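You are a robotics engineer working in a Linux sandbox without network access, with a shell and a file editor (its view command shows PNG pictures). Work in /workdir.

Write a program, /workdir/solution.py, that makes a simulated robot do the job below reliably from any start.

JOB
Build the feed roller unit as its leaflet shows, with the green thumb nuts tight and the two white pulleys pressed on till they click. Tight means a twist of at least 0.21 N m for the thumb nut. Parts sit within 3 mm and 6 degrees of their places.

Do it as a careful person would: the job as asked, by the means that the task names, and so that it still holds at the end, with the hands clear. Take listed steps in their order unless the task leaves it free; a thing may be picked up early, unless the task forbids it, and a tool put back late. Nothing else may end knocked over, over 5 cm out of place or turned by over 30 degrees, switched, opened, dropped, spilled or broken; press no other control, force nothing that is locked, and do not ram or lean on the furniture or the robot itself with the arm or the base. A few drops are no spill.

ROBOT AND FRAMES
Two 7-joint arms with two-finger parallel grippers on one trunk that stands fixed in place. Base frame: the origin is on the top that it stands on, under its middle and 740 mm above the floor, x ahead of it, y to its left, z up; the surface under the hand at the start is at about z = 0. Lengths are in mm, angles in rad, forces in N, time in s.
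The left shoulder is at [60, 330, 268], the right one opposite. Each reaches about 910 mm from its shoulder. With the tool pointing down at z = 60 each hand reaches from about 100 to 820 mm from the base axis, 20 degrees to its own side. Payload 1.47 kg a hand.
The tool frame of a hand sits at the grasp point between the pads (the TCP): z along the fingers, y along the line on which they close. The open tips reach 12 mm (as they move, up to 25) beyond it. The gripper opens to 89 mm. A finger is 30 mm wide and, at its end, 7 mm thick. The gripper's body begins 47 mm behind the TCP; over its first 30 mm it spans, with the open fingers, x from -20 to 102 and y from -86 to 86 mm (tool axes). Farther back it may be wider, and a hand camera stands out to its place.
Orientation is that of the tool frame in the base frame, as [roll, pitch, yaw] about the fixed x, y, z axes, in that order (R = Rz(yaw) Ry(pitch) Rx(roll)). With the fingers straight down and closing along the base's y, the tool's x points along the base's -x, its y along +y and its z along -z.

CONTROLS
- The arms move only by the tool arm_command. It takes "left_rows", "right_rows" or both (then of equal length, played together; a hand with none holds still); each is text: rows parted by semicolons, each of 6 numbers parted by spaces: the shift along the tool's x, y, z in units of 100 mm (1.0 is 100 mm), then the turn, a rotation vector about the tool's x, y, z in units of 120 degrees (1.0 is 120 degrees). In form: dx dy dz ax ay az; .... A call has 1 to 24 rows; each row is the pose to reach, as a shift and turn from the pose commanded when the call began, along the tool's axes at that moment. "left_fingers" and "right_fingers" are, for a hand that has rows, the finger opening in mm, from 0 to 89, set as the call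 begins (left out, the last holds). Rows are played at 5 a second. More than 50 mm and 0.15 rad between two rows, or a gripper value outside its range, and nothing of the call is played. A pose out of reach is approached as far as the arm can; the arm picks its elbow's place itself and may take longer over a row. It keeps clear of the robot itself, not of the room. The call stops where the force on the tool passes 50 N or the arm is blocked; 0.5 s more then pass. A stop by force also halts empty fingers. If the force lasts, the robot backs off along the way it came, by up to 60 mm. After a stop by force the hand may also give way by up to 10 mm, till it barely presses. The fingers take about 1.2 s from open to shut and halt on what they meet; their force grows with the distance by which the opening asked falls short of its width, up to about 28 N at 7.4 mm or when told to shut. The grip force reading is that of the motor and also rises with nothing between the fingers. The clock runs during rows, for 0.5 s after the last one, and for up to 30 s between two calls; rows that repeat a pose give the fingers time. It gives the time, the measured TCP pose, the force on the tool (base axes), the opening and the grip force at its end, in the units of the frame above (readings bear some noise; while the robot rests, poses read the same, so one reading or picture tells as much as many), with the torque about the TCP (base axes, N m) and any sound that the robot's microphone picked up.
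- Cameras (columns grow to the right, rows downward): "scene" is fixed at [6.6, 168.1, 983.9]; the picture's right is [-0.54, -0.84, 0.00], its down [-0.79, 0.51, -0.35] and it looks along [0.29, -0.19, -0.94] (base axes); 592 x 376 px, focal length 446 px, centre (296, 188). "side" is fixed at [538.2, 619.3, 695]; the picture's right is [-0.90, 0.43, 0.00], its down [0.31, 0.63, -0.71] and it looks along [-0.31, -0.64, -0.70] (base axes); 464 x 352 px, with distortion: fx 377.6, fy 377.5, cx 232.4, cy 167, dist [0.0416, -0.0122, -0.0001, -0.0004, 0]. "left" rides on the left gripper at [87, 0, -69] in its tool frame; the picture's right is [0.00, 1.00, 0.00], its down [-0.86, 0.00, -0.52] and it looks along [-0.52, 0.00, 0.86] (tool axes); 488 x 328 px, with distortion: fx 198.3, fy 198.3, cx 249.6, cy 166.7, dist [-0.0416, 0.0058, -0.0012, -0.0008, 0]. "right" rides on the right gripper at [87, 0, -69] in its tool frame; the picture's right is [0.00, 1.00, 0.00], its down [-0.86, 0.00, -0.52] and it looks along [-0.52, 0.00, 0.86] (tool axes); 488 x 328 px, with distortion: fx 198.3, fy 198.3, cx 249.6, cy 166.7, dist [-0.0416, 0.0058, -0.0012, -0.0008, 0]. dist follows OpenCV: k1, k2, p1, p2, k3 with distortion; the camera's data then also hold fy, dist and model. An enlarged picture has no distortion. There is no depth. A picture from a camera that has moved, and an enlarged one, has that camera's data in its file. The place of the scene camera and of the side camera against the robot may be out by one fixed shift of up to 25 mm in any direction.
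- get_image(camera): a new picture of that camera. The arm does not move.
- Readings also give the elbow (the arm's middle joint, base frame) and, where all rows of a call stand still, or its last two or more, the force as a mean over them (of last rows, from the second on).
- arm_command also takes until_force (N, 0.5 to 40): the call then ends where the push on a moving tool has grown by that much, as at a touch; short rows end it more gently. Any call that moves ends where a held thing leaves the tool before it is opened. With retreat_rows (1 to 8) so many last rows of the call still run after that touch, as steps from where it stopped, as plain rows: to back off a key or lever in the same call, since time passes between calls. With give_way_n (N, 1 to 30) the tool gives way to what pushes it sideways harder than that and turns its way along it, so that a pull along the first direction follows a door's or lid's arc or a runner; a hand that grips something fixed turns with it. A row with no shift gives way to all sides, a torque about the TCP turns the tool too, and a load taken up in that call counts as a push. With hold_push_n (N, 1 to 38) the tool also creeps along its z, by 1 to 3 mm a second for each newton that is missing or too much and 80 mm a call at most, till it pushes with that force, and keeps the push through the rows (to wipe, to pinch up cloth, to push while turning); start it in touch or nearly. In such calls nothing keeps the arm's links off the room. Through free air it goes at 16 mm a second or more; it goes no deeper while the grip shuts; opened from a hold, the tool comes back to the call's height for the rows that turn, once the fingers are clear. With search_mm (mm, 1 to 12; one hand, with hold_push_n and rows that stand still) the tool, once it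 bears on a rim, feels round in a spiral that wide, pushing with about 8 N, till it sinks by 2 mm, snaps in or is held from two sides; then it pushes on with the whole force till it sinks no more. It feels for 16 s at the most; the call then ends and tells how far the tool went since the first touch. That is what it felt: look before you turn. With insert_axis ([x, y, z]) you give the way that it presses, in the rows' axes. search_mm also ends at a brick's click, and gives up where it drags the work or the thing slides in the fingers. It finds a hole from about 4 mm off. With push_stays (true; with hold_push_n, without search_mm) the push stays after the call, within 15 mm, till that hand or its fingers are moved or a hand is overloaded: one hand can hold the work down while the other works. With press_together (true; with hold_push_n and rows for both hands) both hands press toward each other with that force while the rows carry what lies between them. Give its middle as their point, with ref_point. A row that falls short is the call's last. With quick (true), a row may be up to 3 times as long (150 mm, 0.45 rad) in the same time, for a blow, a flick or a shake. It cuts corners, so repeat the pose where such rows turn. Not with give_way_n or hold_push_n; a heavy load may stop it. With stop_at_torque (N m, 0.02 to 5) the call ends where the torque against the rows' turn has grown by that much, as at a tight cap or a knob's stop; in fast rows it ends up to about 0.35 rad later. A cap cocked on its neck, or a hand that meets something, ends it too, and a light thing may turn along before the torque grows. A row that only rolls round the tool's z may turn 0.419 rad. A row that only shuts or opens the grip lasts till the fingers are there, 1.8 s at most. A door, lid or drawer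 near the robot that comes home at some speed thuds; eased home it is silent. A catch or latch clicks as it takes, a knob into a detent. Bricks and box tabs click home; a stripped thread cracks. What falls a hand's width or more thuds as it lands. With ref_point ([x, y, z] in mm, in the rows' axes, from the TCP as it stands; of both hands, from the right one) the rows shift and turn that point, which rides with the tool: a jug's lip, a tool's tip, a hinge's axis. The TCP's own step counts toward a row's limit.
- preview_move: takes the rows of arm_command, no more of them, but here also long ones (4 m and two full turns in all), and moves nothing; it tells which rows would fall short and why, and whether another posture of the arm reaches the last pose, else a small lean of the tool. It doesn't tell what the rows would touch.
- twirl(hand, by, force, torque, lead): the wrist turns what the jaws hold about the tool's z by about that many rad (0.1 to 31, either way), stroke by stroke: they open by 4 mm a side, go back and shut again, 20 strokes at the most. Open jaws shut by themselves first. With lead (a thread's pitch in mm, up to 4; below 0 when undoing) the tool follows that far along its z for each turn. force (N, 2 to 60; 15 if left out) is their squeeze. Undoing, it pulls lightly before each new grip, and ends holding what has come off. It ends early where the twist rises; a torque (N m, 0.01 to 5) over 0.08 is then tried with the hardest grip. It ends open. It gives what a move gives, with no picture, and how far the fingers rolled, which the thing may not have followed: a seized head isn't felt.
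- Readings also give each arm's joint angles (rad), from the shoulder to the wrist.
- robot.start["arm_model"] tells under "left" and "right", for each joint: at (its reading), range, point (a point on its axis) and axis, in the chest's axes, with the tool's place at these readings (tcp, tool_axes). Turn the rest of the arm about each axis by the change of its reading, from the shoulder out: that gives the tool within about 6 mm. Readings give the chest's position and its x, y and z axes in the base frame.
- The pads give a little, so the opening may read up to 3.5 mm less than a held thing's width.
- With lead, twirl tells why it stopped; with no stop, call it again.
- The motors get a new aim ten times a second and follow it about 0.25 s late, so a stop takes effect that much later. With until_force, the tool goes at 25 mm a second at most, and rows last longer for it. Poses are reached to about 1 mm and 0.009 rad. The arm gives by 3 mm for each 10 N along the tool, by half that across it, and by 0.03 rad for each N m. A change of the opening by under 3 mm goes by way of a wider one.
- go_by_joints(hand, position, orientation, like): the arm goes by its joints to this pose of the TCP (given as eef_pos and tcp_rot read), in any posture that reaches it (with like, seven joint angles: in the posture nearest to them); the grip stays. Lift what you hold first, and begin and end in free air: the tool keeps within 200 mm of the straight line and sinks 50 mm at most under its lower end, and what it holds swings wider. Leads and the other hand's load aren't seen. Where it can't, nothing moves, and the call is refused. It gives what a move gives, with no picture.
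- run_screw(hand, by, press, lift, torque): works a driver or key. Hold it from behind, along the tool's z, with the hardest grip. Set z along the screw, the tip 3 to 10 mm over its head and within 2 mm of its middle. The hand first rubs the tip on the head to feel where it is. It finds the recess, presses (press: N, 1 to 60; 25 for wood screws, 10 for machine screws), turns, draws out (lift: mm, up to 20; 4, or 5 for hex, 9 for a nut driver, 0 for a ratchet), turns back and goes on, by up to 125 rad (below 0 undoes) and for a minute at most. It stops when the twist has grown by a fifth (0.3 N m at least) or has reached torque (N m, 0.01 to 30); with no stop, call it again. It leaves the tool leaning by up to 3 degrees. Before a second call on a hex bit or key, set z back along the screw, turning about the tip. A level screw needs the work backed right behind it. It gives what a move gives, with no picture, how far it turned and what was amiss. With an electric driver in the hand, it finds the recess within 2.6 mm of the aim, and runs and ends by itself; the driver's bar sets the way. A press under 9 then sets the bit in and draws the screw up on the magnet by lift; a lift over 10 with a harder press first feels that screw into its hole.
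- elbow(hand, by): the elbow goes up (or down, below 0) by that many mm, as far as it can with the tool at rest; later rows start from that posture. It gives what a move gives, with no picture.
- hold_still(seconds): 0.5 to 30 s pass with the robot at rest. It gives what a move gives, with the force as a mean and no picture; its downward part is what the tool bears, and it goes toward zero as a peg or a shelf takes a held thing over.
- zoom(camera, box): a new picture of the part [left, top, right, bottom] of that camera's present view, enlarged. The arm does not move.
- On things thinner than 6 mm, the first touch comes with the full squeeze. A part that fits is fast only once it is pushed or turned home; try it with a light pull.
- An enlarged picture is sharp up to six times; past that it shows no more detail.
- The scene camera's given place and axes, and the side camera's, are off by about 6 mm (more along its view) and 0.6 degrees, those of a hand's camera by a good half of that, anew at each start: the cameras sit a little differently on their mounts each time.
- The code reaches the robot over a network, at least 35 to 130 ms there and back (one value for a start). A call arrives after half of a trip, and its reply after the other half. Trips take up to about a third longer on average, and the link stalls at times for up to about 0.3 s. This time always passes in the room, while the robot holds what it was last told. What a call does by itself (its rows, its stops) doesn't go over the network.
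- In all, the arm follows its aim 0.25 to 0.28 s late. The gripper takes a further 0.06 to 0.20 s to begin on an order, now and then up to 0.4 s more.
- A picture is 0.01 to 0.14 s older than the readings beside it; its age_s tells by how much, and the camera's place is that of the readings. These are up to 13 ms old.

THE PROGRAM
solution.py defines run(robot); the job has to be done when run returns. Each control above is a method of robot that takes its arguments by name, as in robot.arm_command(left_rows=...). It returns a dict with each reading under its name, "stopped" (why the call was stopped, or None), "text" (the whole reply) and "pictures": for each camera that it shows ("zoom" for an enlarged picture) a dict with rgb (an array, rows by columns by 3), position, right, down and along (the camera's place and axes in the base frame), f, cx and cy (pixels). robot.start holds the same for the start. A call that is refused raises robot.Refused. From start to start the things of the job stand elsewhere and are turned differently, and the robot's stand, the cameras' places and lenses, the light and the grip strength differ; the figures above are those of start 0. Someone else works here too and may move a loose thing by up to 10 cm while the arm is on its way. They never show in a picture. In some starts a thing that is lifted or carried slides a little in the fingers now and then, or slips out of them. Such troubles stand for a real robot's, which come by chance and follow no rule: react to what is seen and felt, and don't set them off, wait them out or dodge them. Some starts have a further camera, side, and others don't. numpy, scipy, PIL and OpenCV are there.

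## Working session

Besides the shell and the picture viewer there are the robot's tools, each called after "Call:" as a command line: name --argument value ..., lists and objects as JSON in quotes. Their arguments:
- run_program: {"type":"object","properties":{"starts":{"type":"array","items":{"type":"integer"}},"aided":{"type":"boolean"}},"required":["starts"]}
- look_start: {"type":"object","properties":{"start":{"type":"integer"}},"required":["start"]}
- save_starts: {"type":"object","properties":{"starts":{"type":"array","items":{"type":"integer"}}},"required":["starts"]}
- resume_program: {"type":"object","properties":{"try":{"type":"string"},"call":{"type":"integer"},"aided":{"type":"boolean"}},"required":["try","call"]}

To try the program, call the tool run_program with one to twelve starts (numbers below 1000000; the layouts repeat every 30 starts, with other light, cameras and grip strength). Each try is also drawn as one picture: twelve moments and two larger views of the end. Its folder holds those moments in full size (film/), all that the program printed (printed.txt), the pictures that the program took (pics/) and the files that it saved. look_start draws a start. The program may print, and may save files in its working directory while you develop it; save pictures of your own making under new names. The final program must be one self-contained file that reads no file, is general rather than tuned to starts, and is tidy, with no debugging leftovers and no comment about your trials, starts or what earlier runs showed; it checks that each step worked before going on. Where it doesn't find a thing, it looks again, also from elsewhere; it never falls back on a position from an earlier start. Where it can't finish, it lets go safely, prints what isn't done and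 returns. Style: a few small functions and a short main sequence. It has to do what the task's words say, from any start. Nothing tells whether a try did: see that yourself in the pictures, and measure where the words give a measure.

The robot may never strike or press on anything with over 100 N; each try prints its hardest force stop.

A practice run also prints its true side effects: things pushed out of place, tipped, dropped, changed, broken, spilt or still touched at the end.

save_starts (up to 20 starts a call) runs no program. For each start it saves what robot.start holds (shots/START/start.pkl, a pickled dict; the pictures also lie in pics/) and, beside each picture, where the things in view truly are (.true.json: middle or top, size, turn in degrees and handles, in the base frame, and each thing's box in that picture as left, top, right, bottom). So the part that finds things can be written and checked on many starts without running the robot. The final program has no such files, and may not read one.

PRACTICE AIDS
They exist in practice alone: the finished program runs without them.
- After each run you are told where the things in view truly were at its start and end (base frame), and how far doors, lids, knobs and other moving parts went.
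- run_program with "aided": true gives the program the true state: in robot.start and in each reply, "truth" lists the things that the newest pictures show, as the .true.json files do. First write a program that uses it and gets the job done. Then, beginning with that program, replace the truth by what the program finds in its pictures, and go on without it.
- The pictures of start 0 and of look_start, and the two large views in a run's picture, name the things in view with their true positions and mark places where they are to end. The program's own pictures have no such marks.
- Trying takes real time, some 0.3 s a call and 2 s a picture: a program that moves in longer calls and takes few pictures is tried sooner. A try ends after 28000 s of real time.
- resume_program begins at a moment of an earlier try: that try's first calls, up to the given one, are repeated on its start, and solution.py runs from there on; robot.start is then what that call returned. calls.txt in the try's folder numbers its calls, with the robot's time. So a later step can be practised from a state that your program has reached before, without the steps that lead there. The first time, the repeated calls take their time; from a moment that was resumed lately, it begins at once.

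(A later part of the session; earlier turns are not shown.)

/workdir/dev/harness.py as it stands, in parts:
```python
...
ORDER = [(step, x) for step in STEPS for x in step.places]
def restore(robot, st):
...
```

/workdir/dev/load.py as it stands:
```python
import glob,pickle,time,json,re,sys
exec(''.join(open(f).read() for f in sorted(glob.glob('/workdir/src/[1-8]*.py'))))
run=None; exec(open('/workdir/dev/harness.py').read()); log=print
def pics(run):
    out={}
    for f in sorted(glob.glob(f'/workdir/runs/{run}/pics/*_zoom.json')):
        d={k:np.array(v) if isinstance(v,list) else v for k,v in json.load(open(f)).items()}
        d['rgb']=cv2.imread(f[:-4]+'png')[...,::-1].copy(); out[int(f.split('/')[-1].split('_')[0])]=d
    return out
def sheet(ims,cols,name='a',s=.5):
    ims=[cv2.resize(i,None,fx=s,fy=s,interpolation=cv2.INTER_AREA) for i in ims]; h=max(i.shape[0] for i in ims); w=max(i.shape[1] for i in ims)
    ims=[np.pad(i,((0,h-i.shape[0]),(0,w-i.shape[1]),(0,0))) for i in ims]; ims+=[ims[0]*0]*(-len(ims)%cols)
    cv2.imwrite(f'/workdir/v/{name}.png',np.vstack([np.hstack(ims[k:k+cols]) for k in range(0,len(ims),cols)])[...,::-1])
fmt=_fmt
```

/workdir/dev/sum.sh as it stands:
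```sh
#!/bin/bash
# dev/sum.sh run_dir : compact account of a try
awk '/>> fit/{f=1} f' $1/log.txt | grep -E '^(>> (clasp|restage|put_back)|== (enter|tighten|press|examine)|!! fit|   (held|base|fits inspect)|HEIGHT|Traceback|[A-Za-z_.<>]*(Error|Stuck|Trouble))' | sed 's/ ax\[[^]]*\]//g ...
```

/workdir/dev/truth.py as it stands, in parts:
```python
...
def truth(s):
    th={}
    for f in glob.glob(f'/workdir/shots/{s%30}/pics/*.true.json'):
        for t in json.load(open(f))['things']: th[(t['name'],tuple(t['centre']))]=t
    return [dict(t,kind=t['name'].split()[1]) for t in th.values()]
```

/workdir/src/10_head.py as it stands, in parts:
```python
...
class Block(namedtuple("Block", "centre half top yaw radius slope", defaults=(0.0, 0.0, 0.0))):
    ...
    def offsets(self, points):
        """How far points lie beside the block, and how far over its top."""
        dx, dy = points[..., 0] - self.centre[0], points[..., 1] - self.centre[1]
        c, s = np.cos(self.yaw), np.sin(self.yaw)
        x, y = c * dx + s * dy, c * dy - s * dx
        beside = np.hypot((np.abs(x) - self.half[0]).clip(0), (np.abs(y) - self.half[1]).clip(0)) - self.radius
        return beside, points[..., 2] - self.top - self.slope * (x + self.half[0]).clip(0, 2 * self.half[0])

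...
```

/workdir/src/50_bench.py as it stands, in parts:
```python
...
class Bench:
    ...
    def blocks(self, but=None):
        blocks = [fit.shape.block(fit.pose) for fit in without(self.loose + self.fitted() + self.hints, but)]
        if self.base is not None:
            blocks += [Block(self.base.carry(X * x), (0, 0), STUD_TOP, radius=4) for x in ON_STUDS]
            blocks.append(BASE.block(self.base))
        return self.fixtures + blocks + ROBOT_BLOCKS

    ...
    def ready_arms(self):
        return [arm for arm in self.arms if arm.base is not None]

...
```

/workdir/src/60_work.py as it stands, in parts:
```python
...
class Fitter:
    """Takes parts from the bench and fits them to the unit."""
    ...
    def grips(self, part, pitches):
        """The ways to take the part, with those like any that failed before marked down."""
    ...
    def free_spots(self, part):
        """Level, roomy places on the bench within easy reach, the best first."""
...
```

```bash
cd /workdir; ls runs | tail -12; grep -n -B6 -A3 "== press" runs/018_start*/log.txt | cut -c1-260 | sed 's/runs\/018_//; s/\/log.txt//; s/  */ /g' | head -60
```

```text
016_start0
016_start10
016_start2
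017_start0
017_start2
018_start0
018_start2
018_start22
018_start24
018_start3
018_start9
019_start13
start22-972- held [-0.44 -0. 23.47] -> [ 1.16 -0.35 0. ] [-0. -0.17 -0. ]
start22-973- #671 arm_command until_force=8 left_rows=1:[-1.23 0.35 5. 0. 0.17 0. ] -> t1442 p [260.2, 26.3, 182.0] F [-0.3, -0.6, -0.5] T [0.0, 0.0, 0.01] w 26.0 25.9 
start22-974- #672 arm_command until_force=5 left_rows=2:[-0.03 0. 11. 0. 0. 0. ] -> t1443 p [260.2, 27.2, 172.3] F [0.4, -0.5, 0.0] T [0.02, 0.0, -0.01] w 26.0 25.7 
start22-975- #673 arm_command until_force=4 left_rows=5:[-0.03 0. 10. 0. 0. 0. ] -> t1444 p [260.4, 27.4, 162.9] F [-0.5, -2.4, -0.4] T [-0.09, 0.02, 0.03] w 26.0 25.6 
start22-976-== enter left [261. 27.3 153.3] ax[ 0. -0.2 -57.3] 14.00 3 -> True cpu0 #673
start22-977- #674 arm_command until_force=38 left_rows=11:[-0.06 0. 20. 0. 0. 0. ] -> t1447 p [261.3, 24.7, 150.0] F [-5.4, 0.9, 17.6] T [0.07, 0.15, -0.05] w 25.3 26.1 {'heard': 'snap'}
start22:978:== press left 153.26 -> False cpu0 #674
start22-979- #675 arm_command left_rows=1:[0. 0. 0. 0. 0. 0.] left_fingers=34.3 -> t1449 p [261.0, 25.3, 149.8] F [1.0, 0.7, -0.5] T [0.01, -0.01, -0.02] w 34.3 0.2 
start22-980- #676 arm_command left_rows=4:[ 0.3 -0.11 -30. 0. 0. 0. ] -> t1450 p [260.9, 26.5, 172.3] F [0.4, 0.5, 0.8] T [0.02, 0.01, 0.02] w 34.3 0.1 
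start22-981- #677 arm_command left_rows=1:[ 0.18 -0.08 -22.36 0. 0. 0. ] -> t1451 p [260.0, 28.9, 193.5] F [-0.4, 0.7, 0.0] T [0.0, -0.04, -0.03] w 34.3 0.1 
--
start22-995- #687 arm_command until_force=6 left_rows=3:[-0.12 -0.11 30. 0. 0. 0. ] -> t1465 p [262.4, 27.6, 172.1] F [0.4, 0.3, 1.2] T [-0.01, 0.0, 0.01] w 33.6 0.1 
start22-996- #688 arm_command until_force=6 left_rows=4:[-0. 0. 20. 0. 0. 0.] -> t1466 p [262.4, 27.6, 153.3] F [0.3, 0.0, 0.0] T [-0.03, 0.02, -0.01] w 33.9 0.0 
start22-997- #689 arm_command left_rows=1:[0. 0. 0. 0. 0. 0.] left_fingers=0.0 -> t1468 p [261.7, 27.4, 153.5] F [-2.7, 0.0, 1.3] T [-0.02, 0.02, 0.0] w 25.4 25.8 
start22-998- fits clasp pulley [261.9 26.5 129.8] t0/4 s0.85
start22-999-== clasp -> None cpu0 #689
start22-1000- #690 arm_command until_force=38 left_rows=6:[-0. -0.01 11.71 0. 0. 0. ] -> t1469 p [261.4, 24.8, 149.9] F [-5.7, 4.4, 14.9] T [0.15, 0.22, -0.01] w 25.4 25.5 
start22:1001:== press left 153.25 -> False cpu0 #690
start22-1002- #691 arm_command left_rows=1:[0. 0. 0. 0. 0. 0.] left_fingers=34.4 -> t1471 p [261.4, 25.0, 149.8] F [-0.3, -0.5, 0.1] T [0.02, -0.02, -0.01] w 34.6 0.1 
start22-1003- #692 arm_command left_rows=4:[ 0.15 0.05 -30. 0. 0. 0. ] -> t1472 p [262.7, 27.1, 171.3] F [0.4, -0.1, 0.7] T [0.03, -0.03, -0.05] w 34.6 0.0 
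start22-1004- #693 arm_command left_rows=1:[ 0.12 0.04 -23.36 0. 0. 0. ] -> t1473 p [261.2, 27.3, 195.7] F [0.8, 0.2, 0.4] T [0.04, -0.06, -0.01] w 34.6 0.0 
--
start22-1018- #703 arm_command until_force=6 left_rows=3:[ 0.26 0.18 30. 0. 0. 0. ] -> t1487 p [262.5, 25.6, 172.7] F [0.5, 0.1, 0.4] T [0.02, 0.04, 0.03] w 34.6 0.0 
start22-1019- #704 arm_command until_force=6 left_rows=4:[ 0. 0. 20. 0. 0. 0.] -> t1488 p [261.7, 26.3, 151.5] F [-0.9, -0.1, 0.7] T [-0.02, 0.02, 0.01] w 34.6 0.1 
start22-1020- #705 arm_command left_rows=1:[0. 0. 0. 0. 0. 0.] left_fingers=0.0 -> t1490 p [261.4, 26.5, 152.7] F [-1.2, -0.5, 1.1] T [0.06, 0.01, 0.01] w 25.6 26.3 
start22-1021- fits clasp pulley [262. 26.1 130.3] t0/-6 s0.85
start22-1022-== clasp -> None cpu0 #705
start22-1023- #706 arm_command until_force=38 left_rows=8:[ 0. -0.01 14.34 0. 0. 0. ] -> t1492 p [261.7, 24.2, 149.0] F [-9.4, 4.6, 21.9] T [0.16, 0.31, 0.01] w 23.9 25.7 
start22:1024:== press left 151.03 -> False cpu0 #706
start22-1025- #707 arm_command left_rows=1:[0. 0. 0. 0. 0. 0.] left_fingers=32.9 -> t1493 p [261.5, 24.5, 148.9] F [0.0, 0.2, 0.3] T [0.02, 0.02, 0.04] w 33.3 0.1 
start22-1026- #708 arm_command left_rows=4:[ 0.15 0.11 -30. 0. 0. 0. ] -> t1495 p [262.0, 26.0, 168.6] F [-0.4, -0.4, 0.5] T [0.01, -0.03, -0.02] w 33.3 0.0 
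start22-1027- #709 arm_command left_rows=1:[ -0.05 0.04 -26.06 0. 0. 0. ] -> t1496 p [261.3, 26.9, 197.4] F [0.2, 0.0, -0.1] T [0.02, 0.02, 0.01] w 33.3 0.0 
--
start22-1041- #719 arm_command until_force=6 left_rows=3:[ 0.1 0.11 30. 0. 0. 0. ] -> t1509 p [262.6, 26.2, 172.0] F [0.7, 0.4, -0.4] T [0.0, 0.01, 0.02] w 33.3 0.0 
start22-1042- #720 arm_command until_force=6 left_rows=4:[ 0.01 0. 20. 0. 0. 0. ] -> t1510 p [263.0, 26.1, 153.8] F [-0.8, 0.1, 0.1] T [-0.03, 0.0, -0.03] w 33.3 0.1 
start22-1043- #721 arm_command left_rows=1:[0. 0. 0. 0. 0. 0.] left_fingers=0.0 -> t1512 p [261.5, 26.3, 154.0] F [-2.0, -0.3, 0.4] T [0.0, 0.07, 0.0] w 24.1 26.1 
start22-1044- fits clasp pulley [262.1 26.3 129.9] t0/-20 s0.83
start22-1045-== clasp -> None cpu0 #721
start22-1046- #722 arm_command until_force=38 left_rows=6:[ 0. -0.01 11.28 0. 0. 0. ] -> t1514 p [261.7, 24.8, 151.7] F [-10.1, 8.2, 21.8] T [0.21, 0.3, -0.02] w 24.1 25.6 
start22:1047:== press left 153.72 -> False cpu0 #722
start22-1048- #723 arm_command left_rows=1:[0. 0. 0. 0. 0. 0.] left_fingers=33.1 -> t1516 p [261.5, 25.1, 151.8] F [0.4, 0.2, 0.7] T [0.01, 0.05, -0.01] w 33.4 0.1 
start22-1049- #724 arm_command left_rows=4:[ 0. 0.11 -30. 0. 0. 0. ] -> t1518 p [261.6, 26.3, 173.5] F [0.3, -0.6, 0.0] T [0.01, 0.01, 0.03] w 33.4 0.1 
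start22-1050- #725 arm_command left_rows=1:[ 0. 0.08 -21.16 0. 0. 0. ] -> t1518 p [262.4, 27.5, 193.0] F [-0.7, 0.2, 0.4] T [0.04, 0.04, -0.01] w 33.4 0.1 
--
start22-1064- #735 arm_command until_force=6 left_rows=3:[ 0.21 0.44 30. 0. 0. 0. ] -> t1532 p [262.1, 26.7, 175.1] F [-1.2, 0.4, 0.0] T [0.02, 0.02, 0.0] w 33.4 0.0 
start22-1065- #736 arm_command until_force=6 left_rows=4:[ 0.01 0. 20. 0. 0. 0. ] -> t1533 p [261.6, 28.3, 155.3] F [0.4, 0.0, -0.6] T [-0.03, -0.05, -0.03] w 33.4 0.0 
start22-1066- #737 arm_command left_rows=1:[0. 0. 0. 0. 0. 0.] left_fingers=0.0 -> t1534 p [261.6, 28.2, 155.3] F [-0.9, 0.0, -0.6] T [-0.01, 0.03, 0.03] w 24.2 26.0 
start22-1067- fits clasp pulley [262.1 26. 130.4] t0/-30 s0.87
start22-1068-== clasp -> None cpu0 #737
start22-1069- #738 arm_command until_force=38 left_rows=6:[ 0.01 -0.01 11.78 0. 0. 0. ] -> t1536 p [261.1, 25.4, 151.2] F [-1.0, 1.0, -0.3] T [0.02, 0.08, 0.0] w 24.2 25.7 stopped in row 6: F passed its limit at 50 N (the readings are
start22:1070:== press left 154.72 -> False cpu0 #738
start22-1071- #739 arm_command left_rows=1:[0. 0. 0. 0. 0. 0.] left_fingers=33.2 -> t1538 p [261.1, 25.4, 151.1] F [0.4, -0.6, -0.7] T [-0.01, 0.02, -0.03] w 33.2 0.1 
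start22-1072- #740 arm_command left_rows=4:[ -0.09 0.05 -30. 0. 0. 0. ] -> t1539 p [260.8, 25.4, 181.1] F [-0.2, 0.5, -1.3] T [-0.01, 0.02, 0.04] w 33.2 0.1 
start22-1073-Traceback (most recent call last):
```

```bash
cd /workdir; for s in 0 2 3 24; do echo start $s; ls runs/018_start$s/state* | tail -1; grep -m1 -n "no way" runs/018_start$s/log.txt; done; cat dev/t_plan.py
```

```text
start 0
runs/018_start0/state0486.pkl
696:!! fit there is no way to take the long pillar
start 2
runs/018_start2/state1642.pkl
1078:  #748 go_by_joints hand=right position=[ 61.2  251.47 414.03] orientation=[ 3.14 -0.21  1.31] REFUSED it found no way there; nothing moved
start 3
runs/018_start3/state0698.pkl
63:  #62 go_by_joints hand=right position=[269.4  245.29 201.28] orientation=[ 3.14 -0.42 -0.79] REFUSED it found no way there; nothing moved
start 24
runs/018_start24/state0732.pkl
91:  #88 go_by_joints hand=left position=[  83.74 -130.58  201.28] orientation=[ 3.14 -0.63 -0.26] REFUSED it found no way there; nothing moved
from data import *
class R0:
    start=pickle.load(open('/workdir/shots/0/start.pkl','rb'))
def bench_for(s):
    D,P,V,base=data(s); b=Bench(R0); b.base=base
    for a in b.arms:
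        if D[a.side]['base']: a.base=Pose(*D[a.side]['base'])
    pads=[p.pose for p in plates(V,PAD,base.p)[:2]]; R=plates(V,RACK,base.p); print(s,'racks',fmt(R)); racks=[r.pose for r in R if r.score>.55]
    b.fixtures=[*leaflets(V), BASE.block(base), *map(PAD.block, pads), *map(RACK.block, racks),*(Block(rack.p, (31, 31), 55, bearing(rack.R[:, 0])) for rack in racks),*(Block(base.carry(X * x), (0, 0), STUD_TOP, radius=4) for x in ON_STUDS)]
    b.loose=[Fit(K[t['kind']],Pose(np.array(t['centre']),np.eye(3)),1) for t in truth(s) if t['kind'] in('shaft','pillar')]
    t=time.time(); H=b.hints_in(V,370); print('hints %.0fs'%(time.time()-t))
    for sh in (BUSH,ROLLER,SLEEVE,NUT,PULLEY,TOP): print('  ',fmt([h for h in H if h.shape is sh][:KIT[sh]+2]))
    b.loose+=[h for sh in (BUSH,ROLLER,SLEEVE,NUT,PULLEY,TOP) for h in [h for h in H if h.shape is sh][:KIT[sh]]]
    return b
if __name__=='__main__':
  for s in map(int,sys.argv[1:]):
    b=bench_for(s); F=Fitter(b)
    for part in b.loose:
        step=[st for st in STEPS if st.shape is part.shape][0]; t=time.time()
        print(fmt(part),'=>',fmt(F.direct_grip(part,step,step.places[0],[0])),'%.1fs'%(time.time()-t))
    print(np.array(F.free_spots(part)[:6]))
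```

```bash
cd /workdir; cat > dev/st.py <<'P'
from load import *
class R0:
    def __init__(s): s.start=pickle.load(open('/workdir/shots/0/start.pkl','rb'))
def state(f):
    if not f.endswith('.pkl'): f=sorted(glob.glob('/workdir/runs/'+f+'/state*.pkl'))[-1]
    return restore(R0(),pickle.load(open(f,'rb')))
def plan(b,name='a',extra=()):
    y0=b.base.p[1]; S=1.2
    xs,ys=np.meshgrid(np.arange(520,-60,-1/S),np.arange(y0+400,y0-400,-1/S),indexing='ij')
    P=np.dstack([xs,ys,0*xs]); H=np.zeros(xs.shape)
    for k in b.blocks():
        be,ov=k.offsets(P); H=np.where(be<=0,np.maximum(H,-ov),H)
    im=cv2.applyColorMap((np.sqrt(H.clip(0,160)/160)*255).astype(np.uint8),cv2.COLORMAP_VIRIDIS)
    for f in b.loose: cv2.putText(im,f.shape.name.split()[-1][:3],(int((y0+400-f.pose.p[1])*S)+10,int((520-f.pose.p[0])*S)),0,.4,(255,255,255))
    cv2.imwrite(f'/workdir/v/{name}.png',im); return im
P
cd dev; python3 - <<'P'
from st import *
for r in ('018_start0','018_start3','018_start24','018_start2'):
    b=state(r); print(r,len(b.done),b.base.p,[a.side for a in b.ready_arms()]); print(fmt(b.loose))
    F=Fitter(b); step,x=ORDER[len(b.done)]
    for part in b.loose:
        if part.shape is step.shape:
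            print(' ',fmt(part),'spots',len(F.free_spots(part)))
            for pitches in (range(-60,61,10),[p for p in range(-165,181,15) if abs(p)>90]):
                g=F.grips(part,pitches); print('   ',len(g),fmt(g[:2]))
    plan(b,r)
P
```

```text
018_start0 11 [261.99  11.14   7.  ] ['left', 'right']
[pulley [ 445.7 -121.8    7.6] t0/35 s0.78 | plate [416.9   0.4   4.4] t0/-171 s0.73 | nut [385.7   1.1   9.8] t14/-163 s0.72 | nut [141.6  59.9   8.1] t0/-137 s0.73 | pulley [104.8  -2.2   7.1] t0/26 s0.77 | bush [  61.2 -156.1    8.3] t0/-97 s0.82 | bush [499.1 298.4   7.8] t0/175 s0.74 | pillar [ 276.1 -134.3   16.1] t91/145 s0.73]
  pillar [ 276.1 -134.3   16.1] t91/145 s0.73 spots 25
    0 []
    11 [grip 5.0 right pitch -105 tool [ 269.6 -129.8   37.7] tilt 14 yaw 145 held [-12.9   0.   19. ] | grip 5.0 right pitch 105 tool [ 269.6 -129.8   37.7] tilt 14 yaw -35 held [12.9  0.  19. ]]
018_start3 14 [211.62 108.72   6.84] ['left', 'right']
[bush [ 261.6 -190.4    8.8] t0/-178 s0.95 | pulley [  55.9 -180.5    5.8] t0/-145 s0.79 | bush [ 385.  -105.1   10.8] t89/0 s0.65 | pulley [259.1 -51.8  14.4] t0/-177 s0.93 | nut [251.   29.4   7.4] t180/-37 s0.65]
  nut [251.   29.4   7.4] t180/-37 s0.65 spots 26
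    0 []
    0 []
018_start24 14 [214.06 -37.89   6.58] ['left', 'right']
[pulley [ 408.2 -257.2    7. ] t0/170 s0.84 | bush [ 424.5 -317.9    9. ] t0/-103 s0.77 | bush [286.2  33.4   9.7] t0/61 s0.81 | pulley [235.6 149.9  14.9] t0/-24 s0.83 | nut [-83.7 -97.3  14. ] t91/-75 s0.62]
  nut [-83.7 -97.3  14. ] t91/-75 s0.62 spots 26
    0 []
    21 [grip 2.2 left pitch -105 tool [-84.3 -95.2  34.3] tilt 14 yaw -75 held [-2.9  0.  20.2] | grip 2.7 left pitch 105 tool [-84.3 -95.2  34.3] tilt 14 yaw 105 held [ 2.9  0.  20.2]]
018_start2 14 [ 262.2  -190.94    6.89] ['left', 'right']
[pulley [417.6 -99.6   7.4] t0/-104 s0.89 | bush [247.8 162.9   9.4] t0/112 s0.84 | bush [  86.2 -220.5    8.9] t0/-22 s0.82 | pulley [ 183.6 -234.3    6.6] t0/5 s0.80]
```

```bash
cd /workdir; for s in 24 2; do echo start $s; grep -E "^(>> fit|!! fit|>> restage|== restage)" runs/018_start$s/log.txt | cut -c1-130 | uniq -c | tail -22 | sed 's/  */ /g'; ls runs/018_start$s/state* | sed 's/.*state//; s/.pkl//' | tr '\n' ' '; done
```

```text
start 24
 1 == restage -> False cpu0 #732
 1 !! fit there is no way to take the thumb nut
 1 >> fit thumb nut -66.00
 1 >> restage nut [-83.7 -97.3 14. ] t91/-75 s0.62
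 1 == restage -> False cpu0 #732
 1 !! fit there is no way to take the thumb nut
 1 >> fit thumb nut -66.00
 1 >> restage nut [-83.7 -97.3 14. ] t91/-75 s0.62
 1 == restage -> False cpu0 #732
 1 !! fit there is no way to take the thumb nut
 1 >> fit thumb nut -66.00
 1 >> restage nut [-83.7 -97.3 14. ] t91/-75 s0.62
 1 == restage -> False cpu0 #732
 1 !! fit there is no way to take the thumb nut
 1 >> fit thumb nut -66.00
 1 >> restage nut [-83.7 -97.3 14. ] t91/-75 s0.62
 1 == restage -> False cpu0 #732
 1 !! fit there is no way to take the thumb nut
 1 >> fit thumb nut -66.00
 1 >> restage nut [-83.7 -97.3 14. ] t91/-75 s0.62
 1 == restage -> False cpu0 #732
 1 !! fit there is no way to take the thumb nut
0195 0220 0245 0289 0314 0341 0366 0369 0394 0414 0441 0466 0486 0513 0539 0567 0592 0679 0682 0683 0704 0732 start 2
 1 >> fit thumb nut -66.00
 1 !! fit no thumb nut is to be found
 1 >> fit thumb nut -66.00
 1 !! fit no thumb nut is to be found
 1 >> fit thumb nut -66.00
 1 !! fit no thumb nut is to be found
 1 >> fit thumb nut -66.00
 1 !! fit no thumb nut is to be found
 1 >> fit thumb nut -66.00
 1 !! fit no thumb nut is to be found
 1 >> fit thumb nut -66.00
 1 !! fit no thumb nut is to be found
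 1 >> fit thumb nut -66.00
 1 !! fit no thumb nut is to be found
 1 >> fit thumb nut -66.00
 1 !! fit no thumb nut is to be found
 1 >> fit thumb nut -66.00
 1 !! fit no thumb nut is to be found
 1 >> fit thumb nut -66.00
 1 !! fit no thumb nut is to be found
 1 >> fit thumb nut -66.00
 1 !! fit no thumb nut is to be found
0174 0199 0224 0249 0276 0301 0326 0342 0367 0387 0412 0437 0464 0546 0572 0600 0616 0641 0675 0771 0833 0895 0957 1019 1081 1143 1205 1267 1329 1391 1453 1518 1580 1642 
```

```bash
cd /workdir; for s in 24 2; do echo start $s; dev/sum.sh runs/018_start$s | awk '/top plate/{f=1} f' | grep -v "== examine" | head -36 | cut -c1-150; done
```

```text
start 24
HEIGHT top plate [-0.52 0.53 0.48] True
>> clasp nut [325.1 -140.9 7.8] t0/36 s0.75 grip 4.3 left pitch 0 tool [325.2 -140.9 32.8] tilt 0 yaw -84 held [0. 0. 24.9]
 held [-0.24 0. 25.37] -> [-7.18 -0.2 6.7] [-0. 1.72 0.]
== enter left [209.2 19.3 152.4] 13.00 3 -> True #607
== tighten left 152.43 -> False #608
 base plate [212.3 -38.9 6.6] t0/0 s0.49 [-0.72 0.22 -0.29 0.23]
 base plate [212.3 -38.9 6.6] t0/0 s0.48 [-0.71 0.22 -0.27 0.22]
 fits inspect nut [212.2 27.5 115.8] t0/-29 s0.23
!! fit the thumb nut is not on the unit
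>> restage nut [69.1 205.5 7.9] t0/-43 s0.77
>> clasp nut [69.1 205.5 7.9] t0/-43 s0.77 grip 3.1 right pitch -20 tool [67.6 203.8 34.5] tilt 20 yaw 48 held [-7. 0. 25.8]
!! fit the right arm cannot get over the thumb nut
>> restage nut [69.1 205.5 7.9] t0/-43 s0.77
>> clasp nut [69.1 205.5 7.9] t0/-43 s0.77 grip 3.6 right pitch -20 tool [70.9 204.2 34.5] tilt 20 yaw 144 held [-7. 0. 25.8]
!! fit the right arm cannot get over the thumb nut
>> restage nut [69.1 205.5 7.9] t0/-43 s0.77
>> clasp nut [69.1 205.5 7.9] t0/-43 s0.77 grip 3.5 left pitch 30 tool [69.1 205.4 35.1] tilt 30 yaw -72 held [13.5 0. 23.5]
 held [14.37 0. 24.13] -> [1.09 0.31 -0.] [-0. -0.06 0.]
>> clasp nut [340.6 -39.1 7.5] t0/-37 s0.67 grip 1.7 left pitch 0 tool [340.6 -39.1 32.4] tilt 0 yaw -36 held [0. 0. 24.9]
 held [0.01 -0. 24.42] -> [-0.98 -0.52 -0.] [-0. 0.18 -0.]
== enter left [211.9 26.1 145.] 13.00 3 -> True #720
== tighten left 145.01 -> True #723
 base plate [214.1 -37.9 6.6] t0/0 s0.51 [-0.63 1.21 3.11 1.27]
 fits inspect nut [212.2 28.1 121.] t0/-27 s0.77
HEIGHT thumb nut [0.01 0.03 0.45] True
>> restage nut [-83.7 -97.3 14.] t91/-75 s0.62
!! fit there is no way to take the thumb nut
>> restage nut [-83.7 -97.3 14.] t91/-75 s0.62
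!! fit there is no way to take the thumb nut
>> restage nut [-83.7 -97.3 14.] t91/-75 s0.62
!! fit there is no way to take the thumb nut
>> restage nut [-83.7 -97.3 14.] t91/-75 s0.62
!! fit there is no way to take the thumb nut
>> restage nut [-83.7 -97.3 14.] t91/-75 s0.62
!! fit there is no way to take the thumb nut
>> restage nut [-83.7 -97.3 14.] t91/-75 s0.62
start 2
!! fit the fingers cannot get down to the top plate
>> clasp plate [403. -206. 4.3] t0/16 s0.77 grip 3.8 right pitch 0 tool [403.1 -206. 27.4] tilt 0 yaw 94 held [0. 0. 23.1]
 held [0.03 0. 22.82] -> [0.16 -0.06 -0.] [-0. -0.21 -0.02]
== enter right [261.5 -189.5 131.6] 23.00 3 -> True #631
 base plate [261.4 -189.3 7.8] t0/0 s0.43 [-0.02 -0.03 -0.06 -0.03]
 fits inspect plate [261.6 -188.9 108.9] t0/8 s0.71
HEIGHT top plate [0.09 0.31 0.08] True
>> clasp nut [351.7 15.8 16.1] t0/-63 s0.78 grip 1.7 right pitch 0 tool [351.8 15.8 41.] tilt 0 yaw 120 held [0. 0. 24.9]
 held [0.16 0. 24.73] -> [-0.5 0.08 0.] [0. -0.03 0.]
== enter right [261.2 -123. 146.5] 13.00 3 -> True #657
== tighten right 146.52 -> True #660
 base plate [261.4 -189.6 7.8] t0/0 s0.42 [-0.08 -0.35 -0.07 -0.35]
 base plate [261.4 -189.4 7.8] t0/0 s0.42 [-0.02 -0.18 -0.04 -0.18]
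 fits inspect nut [261.3 -123.3 122.1] t0/5 s0.73
HEIGHT thumb nut [-0.04 -0.08 0.31] True
>> clasp nut [431.5 -499.3 8.5] t0/5 s0.76 grip 2.5 right pitch 0 tool [431.5 -499.3 33.5] tilt 0 yaw -84 held [0. 0. 24.9]
 held [0.24 0. 23.89] -> [2.03 -0.12 0.] [-0. 0.06 -0.]
== enter right [262.6 -257.2 145.7] 13.00 3 -> True #691
== tighten right 145.68 -> True #694
 base plate [261.3 -189.2 7.8] t0/0 s0.47 [0.04 -0.01 -0.41 -0.01]
 base plate [261.3 -189.2 7.8] t0/0 s0.44 [0.02 0.02 -0.42 0.02]
 fits inspect nut [261.3 -255.2 122.] t0/-119 s0.71
!! fit the thumb nut is not on the unit
!! fit no thumb nut is to be found
!! fit no thumb nut is to be found
!! fit no thumb nut is to be found
!! fit no thumb nut is to be found
!! fit no thumb nut is to be found
!! fit no thumb nut is to be found
!! fit no thumb nut is to be found
!! fit no thumb nut is to be found
!! fit no thumb nut is to be found
!! fit no thumb nut is to be found
!! fit no thumb nut is to be found
!! fit no thumb nut is to be found
!! fit no thumb nut is to be found
```

```bash
cd /workdir; grep -n -B3 -A1 "twirl" runs/018_start9/log.txt | sed 's/  */ /g' | cut -c1-330 | head -40; grep -h twirl runs/018_start2/log.txt | sed 's/  */ /g' | cut -c1-400
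```

```text
831- #582 arm_command until_force=5 right_rows=2:[ 0.01 -0. 11. 0. 0. 0. ] -> t1071 p [212.3, 225.2, 162.8] F [0.1, 0.4, -0.5] T [-0.01, 0.01, 0.01] w 30.1 28.2 
832- #583 arm_command until_force=4 right_rows=5:[ 0.01 -0. 10. 0. 0. 0. ] -> t1073 p [211.3, 225.4, 153.7] F [-0.3, 0.3, 0.2] T [0.02, -0.02, 0.02] w 30.1 27.5 stopped in row 5: F changed by as much as was asked; the commanded pose now lies on the row's line, as far alo {'stopped in row 5 (right hand)': "the force on the tool c
833-== enter right [211.4 225.1 146.2] ax[ 0. -0.1 -57.3] 13.00 3 -> True cpu0 #583
834: #584 twirl hand=right by=31 force=15 torque=0.3 lead=1.25 -> t1075 p [211.3, 225.4, 153.7] F [-0.3, -0.1, 0.4] T [-0.01, -0.01, -0.01] w 30.1 27.0 the wrist has no room to roll {'fingers rolled': 0.0, 'strokes': 0}
835-== tighten right 146.18 -> False cpu0 #584
--
855- #600 arm_command right_rows=1:[0. 0. 0. 0. 0. 0.] right_fingers=0.0 -> t1094 p [211.4, 224.7, 154.3] F [-1.4, -0.3, 0.1] T [0.03, 0.02, -0.04] w 29.9 28.0 
856- fits clasp nut [211.7 225.1 129.4] t0/87 s0.80
857-== clasp -> None cpu0 #600
858: #601 twirl hand=right by=31 force=15 torque=0.3 lead=1.25 -> t1096 p [211.4, 224.7, 154.3] F [-1.1, -0.2, -1.3] T [-0.01, 0.03, 0.02] w 29.9 28.2 the wrist has no room to roll {'fingers rolled': 0.0, 'strokes': 0}
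859-== tighten right 146.66 -> False cpu0 #601
--
879- #617 arm_command right_rows=1:[0. 0. 0. 0. 0. 0.] right_fingers=0.0 -> t1116 p [211.2, 225.1, 154.2] F [-2.4, -0.1, 0.1] T [0.01, 0.02, -0.01] w 29.7 28.1 
880- fits clasp nut [211.7 225.2 129.4] t0/-83 s0.78
881-== clasp -> None cpu0 #617
882: #618 twirl hand=right by=31 force=15 torque=0.3 lead=1.25 -> t1118 p [211.2, 225.0, 154.2] F [-2.1, -0.3, 1.9] T [0.0, 0.03, 0.01] w 29.7 28.0 the wrist has no room to roll {'fingers rolled': 0.0, 'strokes': 0}
883-== tighten right 146.29 -> False cpu0 #618
--
903- #634 arm_command right_rows=1:[0. 0. 0. 0. 0. 0.] right_fingers=0.0 -> t1137 p [211.5, 225.0, 153.9] F [-0.2, -0.8, 0.1] T [0.01, 0.0, 0.03] w 30.0 28.3 
904- fits clasp nut [211.7 224.9 129.1] t0/166 s0.79
905-== clasp -> None cpu0 #634
906: #635 twirl hand=right by=31 force=15 torque=0.3 lead=1.25 -> t1139 p [211.5, 225.0, 153.9] F [-0.2, -0.5, 0.4] T [-0.01, 0.03, 0.0] w 30.0 27.9 the wrist has no room to roll {'fingers rolled': 0.0, 'strokes': 0}
907-== tighten right 146.59 -> False cpu0 #635
--
927- #651 arm_command right_rows=1:[0. 0. 0. 0. 0. 0.] right_fingers=0.0 -> t1158 p [211.4, 224.7, 153.9] F [0.2, -0.7, 0.7] T [-0.01, 0.02, -0.03] w 30.2 27.8 
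928- fits clasp nut [211.4 224.9 129.1] t0/80 s0.76
929-== clasp -> None cpu0 #651
930: #652 twirl hand=right by=31 force=15 torque=0.3 lead=1.25 -> t1160 p [211.4, 224.7, 153.9] F [-0.5, -0.3, 0.6] T [-0.02, 0.0, -0.04] w 30.2 27.9 the wrist has no room to roll {'fingers rolled': 0.0, 'strokes': 0}
931-== tighten right 146.41 -> False cpu0 #652
 #658 twirl hand=right by=31 force=15 torque=0.3 lead=1.25 -> t1428 p [261.6, -124.3, 149.2] F [0.1, 0.2, -0.2] T [0.01, 0.03, 0.0] w 44.6 0.1 {'fingers rolled': 20.42, 'strokes': 7}
 #659 twirl hand=right by=31 force=15 torque=0.3 lead=1.25 -> t1490 p [261.4, -124.3, 146.7] F [0.2, 0.0, 0.5] T [0.03, 0.01, -0.01] w 44.6 0.2 {'fingers rolled': 15.708, 'strokes': 6}
 #660 twirl hand=right by=31 force=15 torque=0.3 lead=1.25 -> t1514 p [261.5, -124.3, 145.5] F [0.2, 0.0, 0.2] T [0.02, 0.0, 0.01] w 44.6 0.1 the twist at the wrist rose to the torque asked for {'fingers rolled': 1.902, 'strokes': 3}
 #692 twirl hand=right by=31 force=15 torque=0.3 lead=1.25 -> t1632 p [261.6, -255.7, 149.4] F [0.1, -0.1, -0.2] T [0.0, 0.0, 0.0] w 44.7 0.0 {'fingers rolled': 20.071, 'strokes': 7}
 #693 twirl hand=right by=31 force=15 torque=0.3 lead=1.25 -> t1694 p [261.4, -256.0, 146.5] F [-0.4, 0.4, -0.6] T [0.0, 0.03, 0.01] w 44.7 0.1 {'fingers rolled': 16.581, 'strokes': 6}
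 #694 twirl hand=right by=31 force=15 torque=0.3 lead=1.25 -> t1718 p [261.3, -256.4, 146.0] F [0.0, 0.7, -0.2] T [-0.01, 0.01, 0.02] w 44.7 0.1 the twist at the wrist rose to the torque asked for {'fingers rolled': 1.484, 'strokes': 3}
```

```bash
cd /workdir/dev; cat truth.py; python3 - <<'P'
import json,glob,numpy as np
for s in range(30):
    f=glob.glob(f'/workdir/shots/{s}/**/*scene*.true.json',recursive=True)
    T=json.load(open(f[0]))
    if s==0: print(str(T)[:700])
    break
P
```

```text
import json,glob
def truth(s):
    th={}
    for f in glob.glob(f'/workdir/shots/{s%30}/pics/*.true.json'):
        for t in json.load(open(f))['things']: th[(t['name'],tuple(t['centre']))]=t
    return [dict(t,kind=t['name'].split()[1]) for t in th.values()]
{'time_s': 0.0, 'things': [{'name': 'bronze bush', 'centre': [297.0, 302.0, 17.0], 'size': [22.0, 22.0, 18.0], 'yaw': -136.0, 'tilt': 0, 'foot_top_z': [8.0, 27.0], 'box': [170, 254, 181, 264]}, {'name': 'roller shaft', 'centre': [362.0, 215.0, 75.0], 'size': [10.0, 10.0, 130.0], 'yaw': 97.0, 'tilt': 0, 'foot_top_z': [10.0, 140.0], 'box': [184, 197, 199, 216]}, {'name': 'feed roller', 'centre': [90.0, -76.0, 11.0], 'size': [30.0, 30.0, 22.0], 'yaw': 118.0, 'tilt': 0, 'foot_top_z': [0.0, 22.0], 'box': [364, 241, 378, 256]}, {'name': 'feed roller', 'centre': [425.0, 296.0, 11.0], 'size': [30.0, 30.0, 22.0], 'yaw': -56.0, 'tilt': 0, 'foot_top_z': [0.0, 22.0], 'box': [146, 204, 162, 219]}, {'name
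```

```bash
cd /workdir/dev; python3 - <<'P'
from truth import *
import numpy as np
for s in range(30):
    T=truth(s); sh=[t['centre'] for t in T if t['kind']=='shaft']; 
    c=np.mean(sh,0) if len(sh)==2 else None
    ps=[t['centre'] for t in T if t['kind']=='pillar']
    d=sorted((round(min(np.hypot(t['centre'][0]-60,abs(t['centre'][1])-330),np.hypot(*t['centre'][:2])+30)),t['kind']) for t in T)[:2]
    print(s,c and np.round(c[:2]) if c is None else np.round(c[:2]),d,[(t['kind'],t['tilt']) for t in T if t.get('tilt',0)>3])
P
```

```text
0 [372.  42.] [(148, 'roller'), (173, 'bush')] []
1 [ 382. -190.] [(146, 'roller'), (153, 'sleeve')] [('nut', 12)]
2 [ 382. -190.] [(112, 'bush'), (136, 'bush')] []
3 [342. 112.] [(140, 'bush'), (174, 'sleeve')] [('bush', 90), ('roller', 90), ('nut', 90)]
4 [ 358. -186.] [(133, 'sleeve'), (186, 'bush')] []
5 [380. 408.] [(118, 'roller'), (147, 'roller')] [('nut', 7)]
6 [382. -90.] [(114, 'sleeve'), (138, 'bush')] []
7 [ 348. -288.] [(115, 'roller'), (160, 'bush')] []
8 [376.  18.] [(104, 'bush'), (134, 'roller')] [('sleeve', 90), ('bush', 90)]
9 [297. 173.] [(100, 'roller'), (129, 'nut')] [('bush', 66)]
10 [382. 110.] [(117, 'roller'), (122, 'nut')] []
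11 [393. 102.] [(95, 'roller'), (98, 'roller')] []
12 [376. -47.] [(124, 'sleeve'), (139, 'bush')] []
13 [369. 507.] [(169, 'sleeve'), (217, 'roller')] [('bush', 90)]
14 [371. -94.] [(146, 'sleeve'), (169, 'bush')] []
15 [382.  10.] [(115, 'bush'), (137, 'sleeve')] [('sleeve', 90)]
16 [387. 406.] [(101, 'roller'), (117, 'roller')] []
17 [372. 416.] [(104, 'sleeve'), (147, 'nut')] []
18 [ 389. -296.] [(213, 'bush'), (243, 'sleeve')] []
19 [ 393. -187.] [(108, 'bush'), (119, 'bush')] []
20 [334. -84.] [(135, 'sleeve'), (178, 'bush')] []
21 [380. -10.] [(119, 'roller'), (121, 'roller')] [('bush', 65)]
22 [382.  10.] [(126, 'sleeve'), (144, 'sleeve')] []
23 [381. 410.] [(122, 'sleeve'), (123, 'roller')] []
24 [339. -14.] [(123, 'roller'), (125, 'nut')] [('roller', 28)]
25 [374. 138.] [(100, 'bush'), (133, 'bush')] [('roller', 30)]
26 [332. -40.] [(113, 'sleeve'), (123, 'roller')] [('roller', 25)]
27 [ 396. -198.] [(114, 'roller'), (118, 'roller')] []
28 [374. -89.] [(114, 'roller'), (117, 'bush')] []
29 [374.  94.] [(135, 'sleeve'), (161, 'roller')] []
```

```bash
cd /workdir; ls runs/018_start3 | grep -v -E "jpg|state" ; ls runs/018_start3/film; python3 -c "
from PIL import Image; import glob
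for f in glob.glob('runs/018_start3/*.png'): print(f, Image.open(f).size)"
```

```text
calls.txt
film
film.png
log.txt
pics
printed.txt
solution.py
00_0s.png
01_39s.png
02_74s.png
03_116s.png
04_178s.png
05_363s.png
06_490s.png
07_698s.png
08_956s.png
09_1239s.png
10_1437s.png
11_1605s.png
runs/018_start3/film.png (1280, 1000)
```

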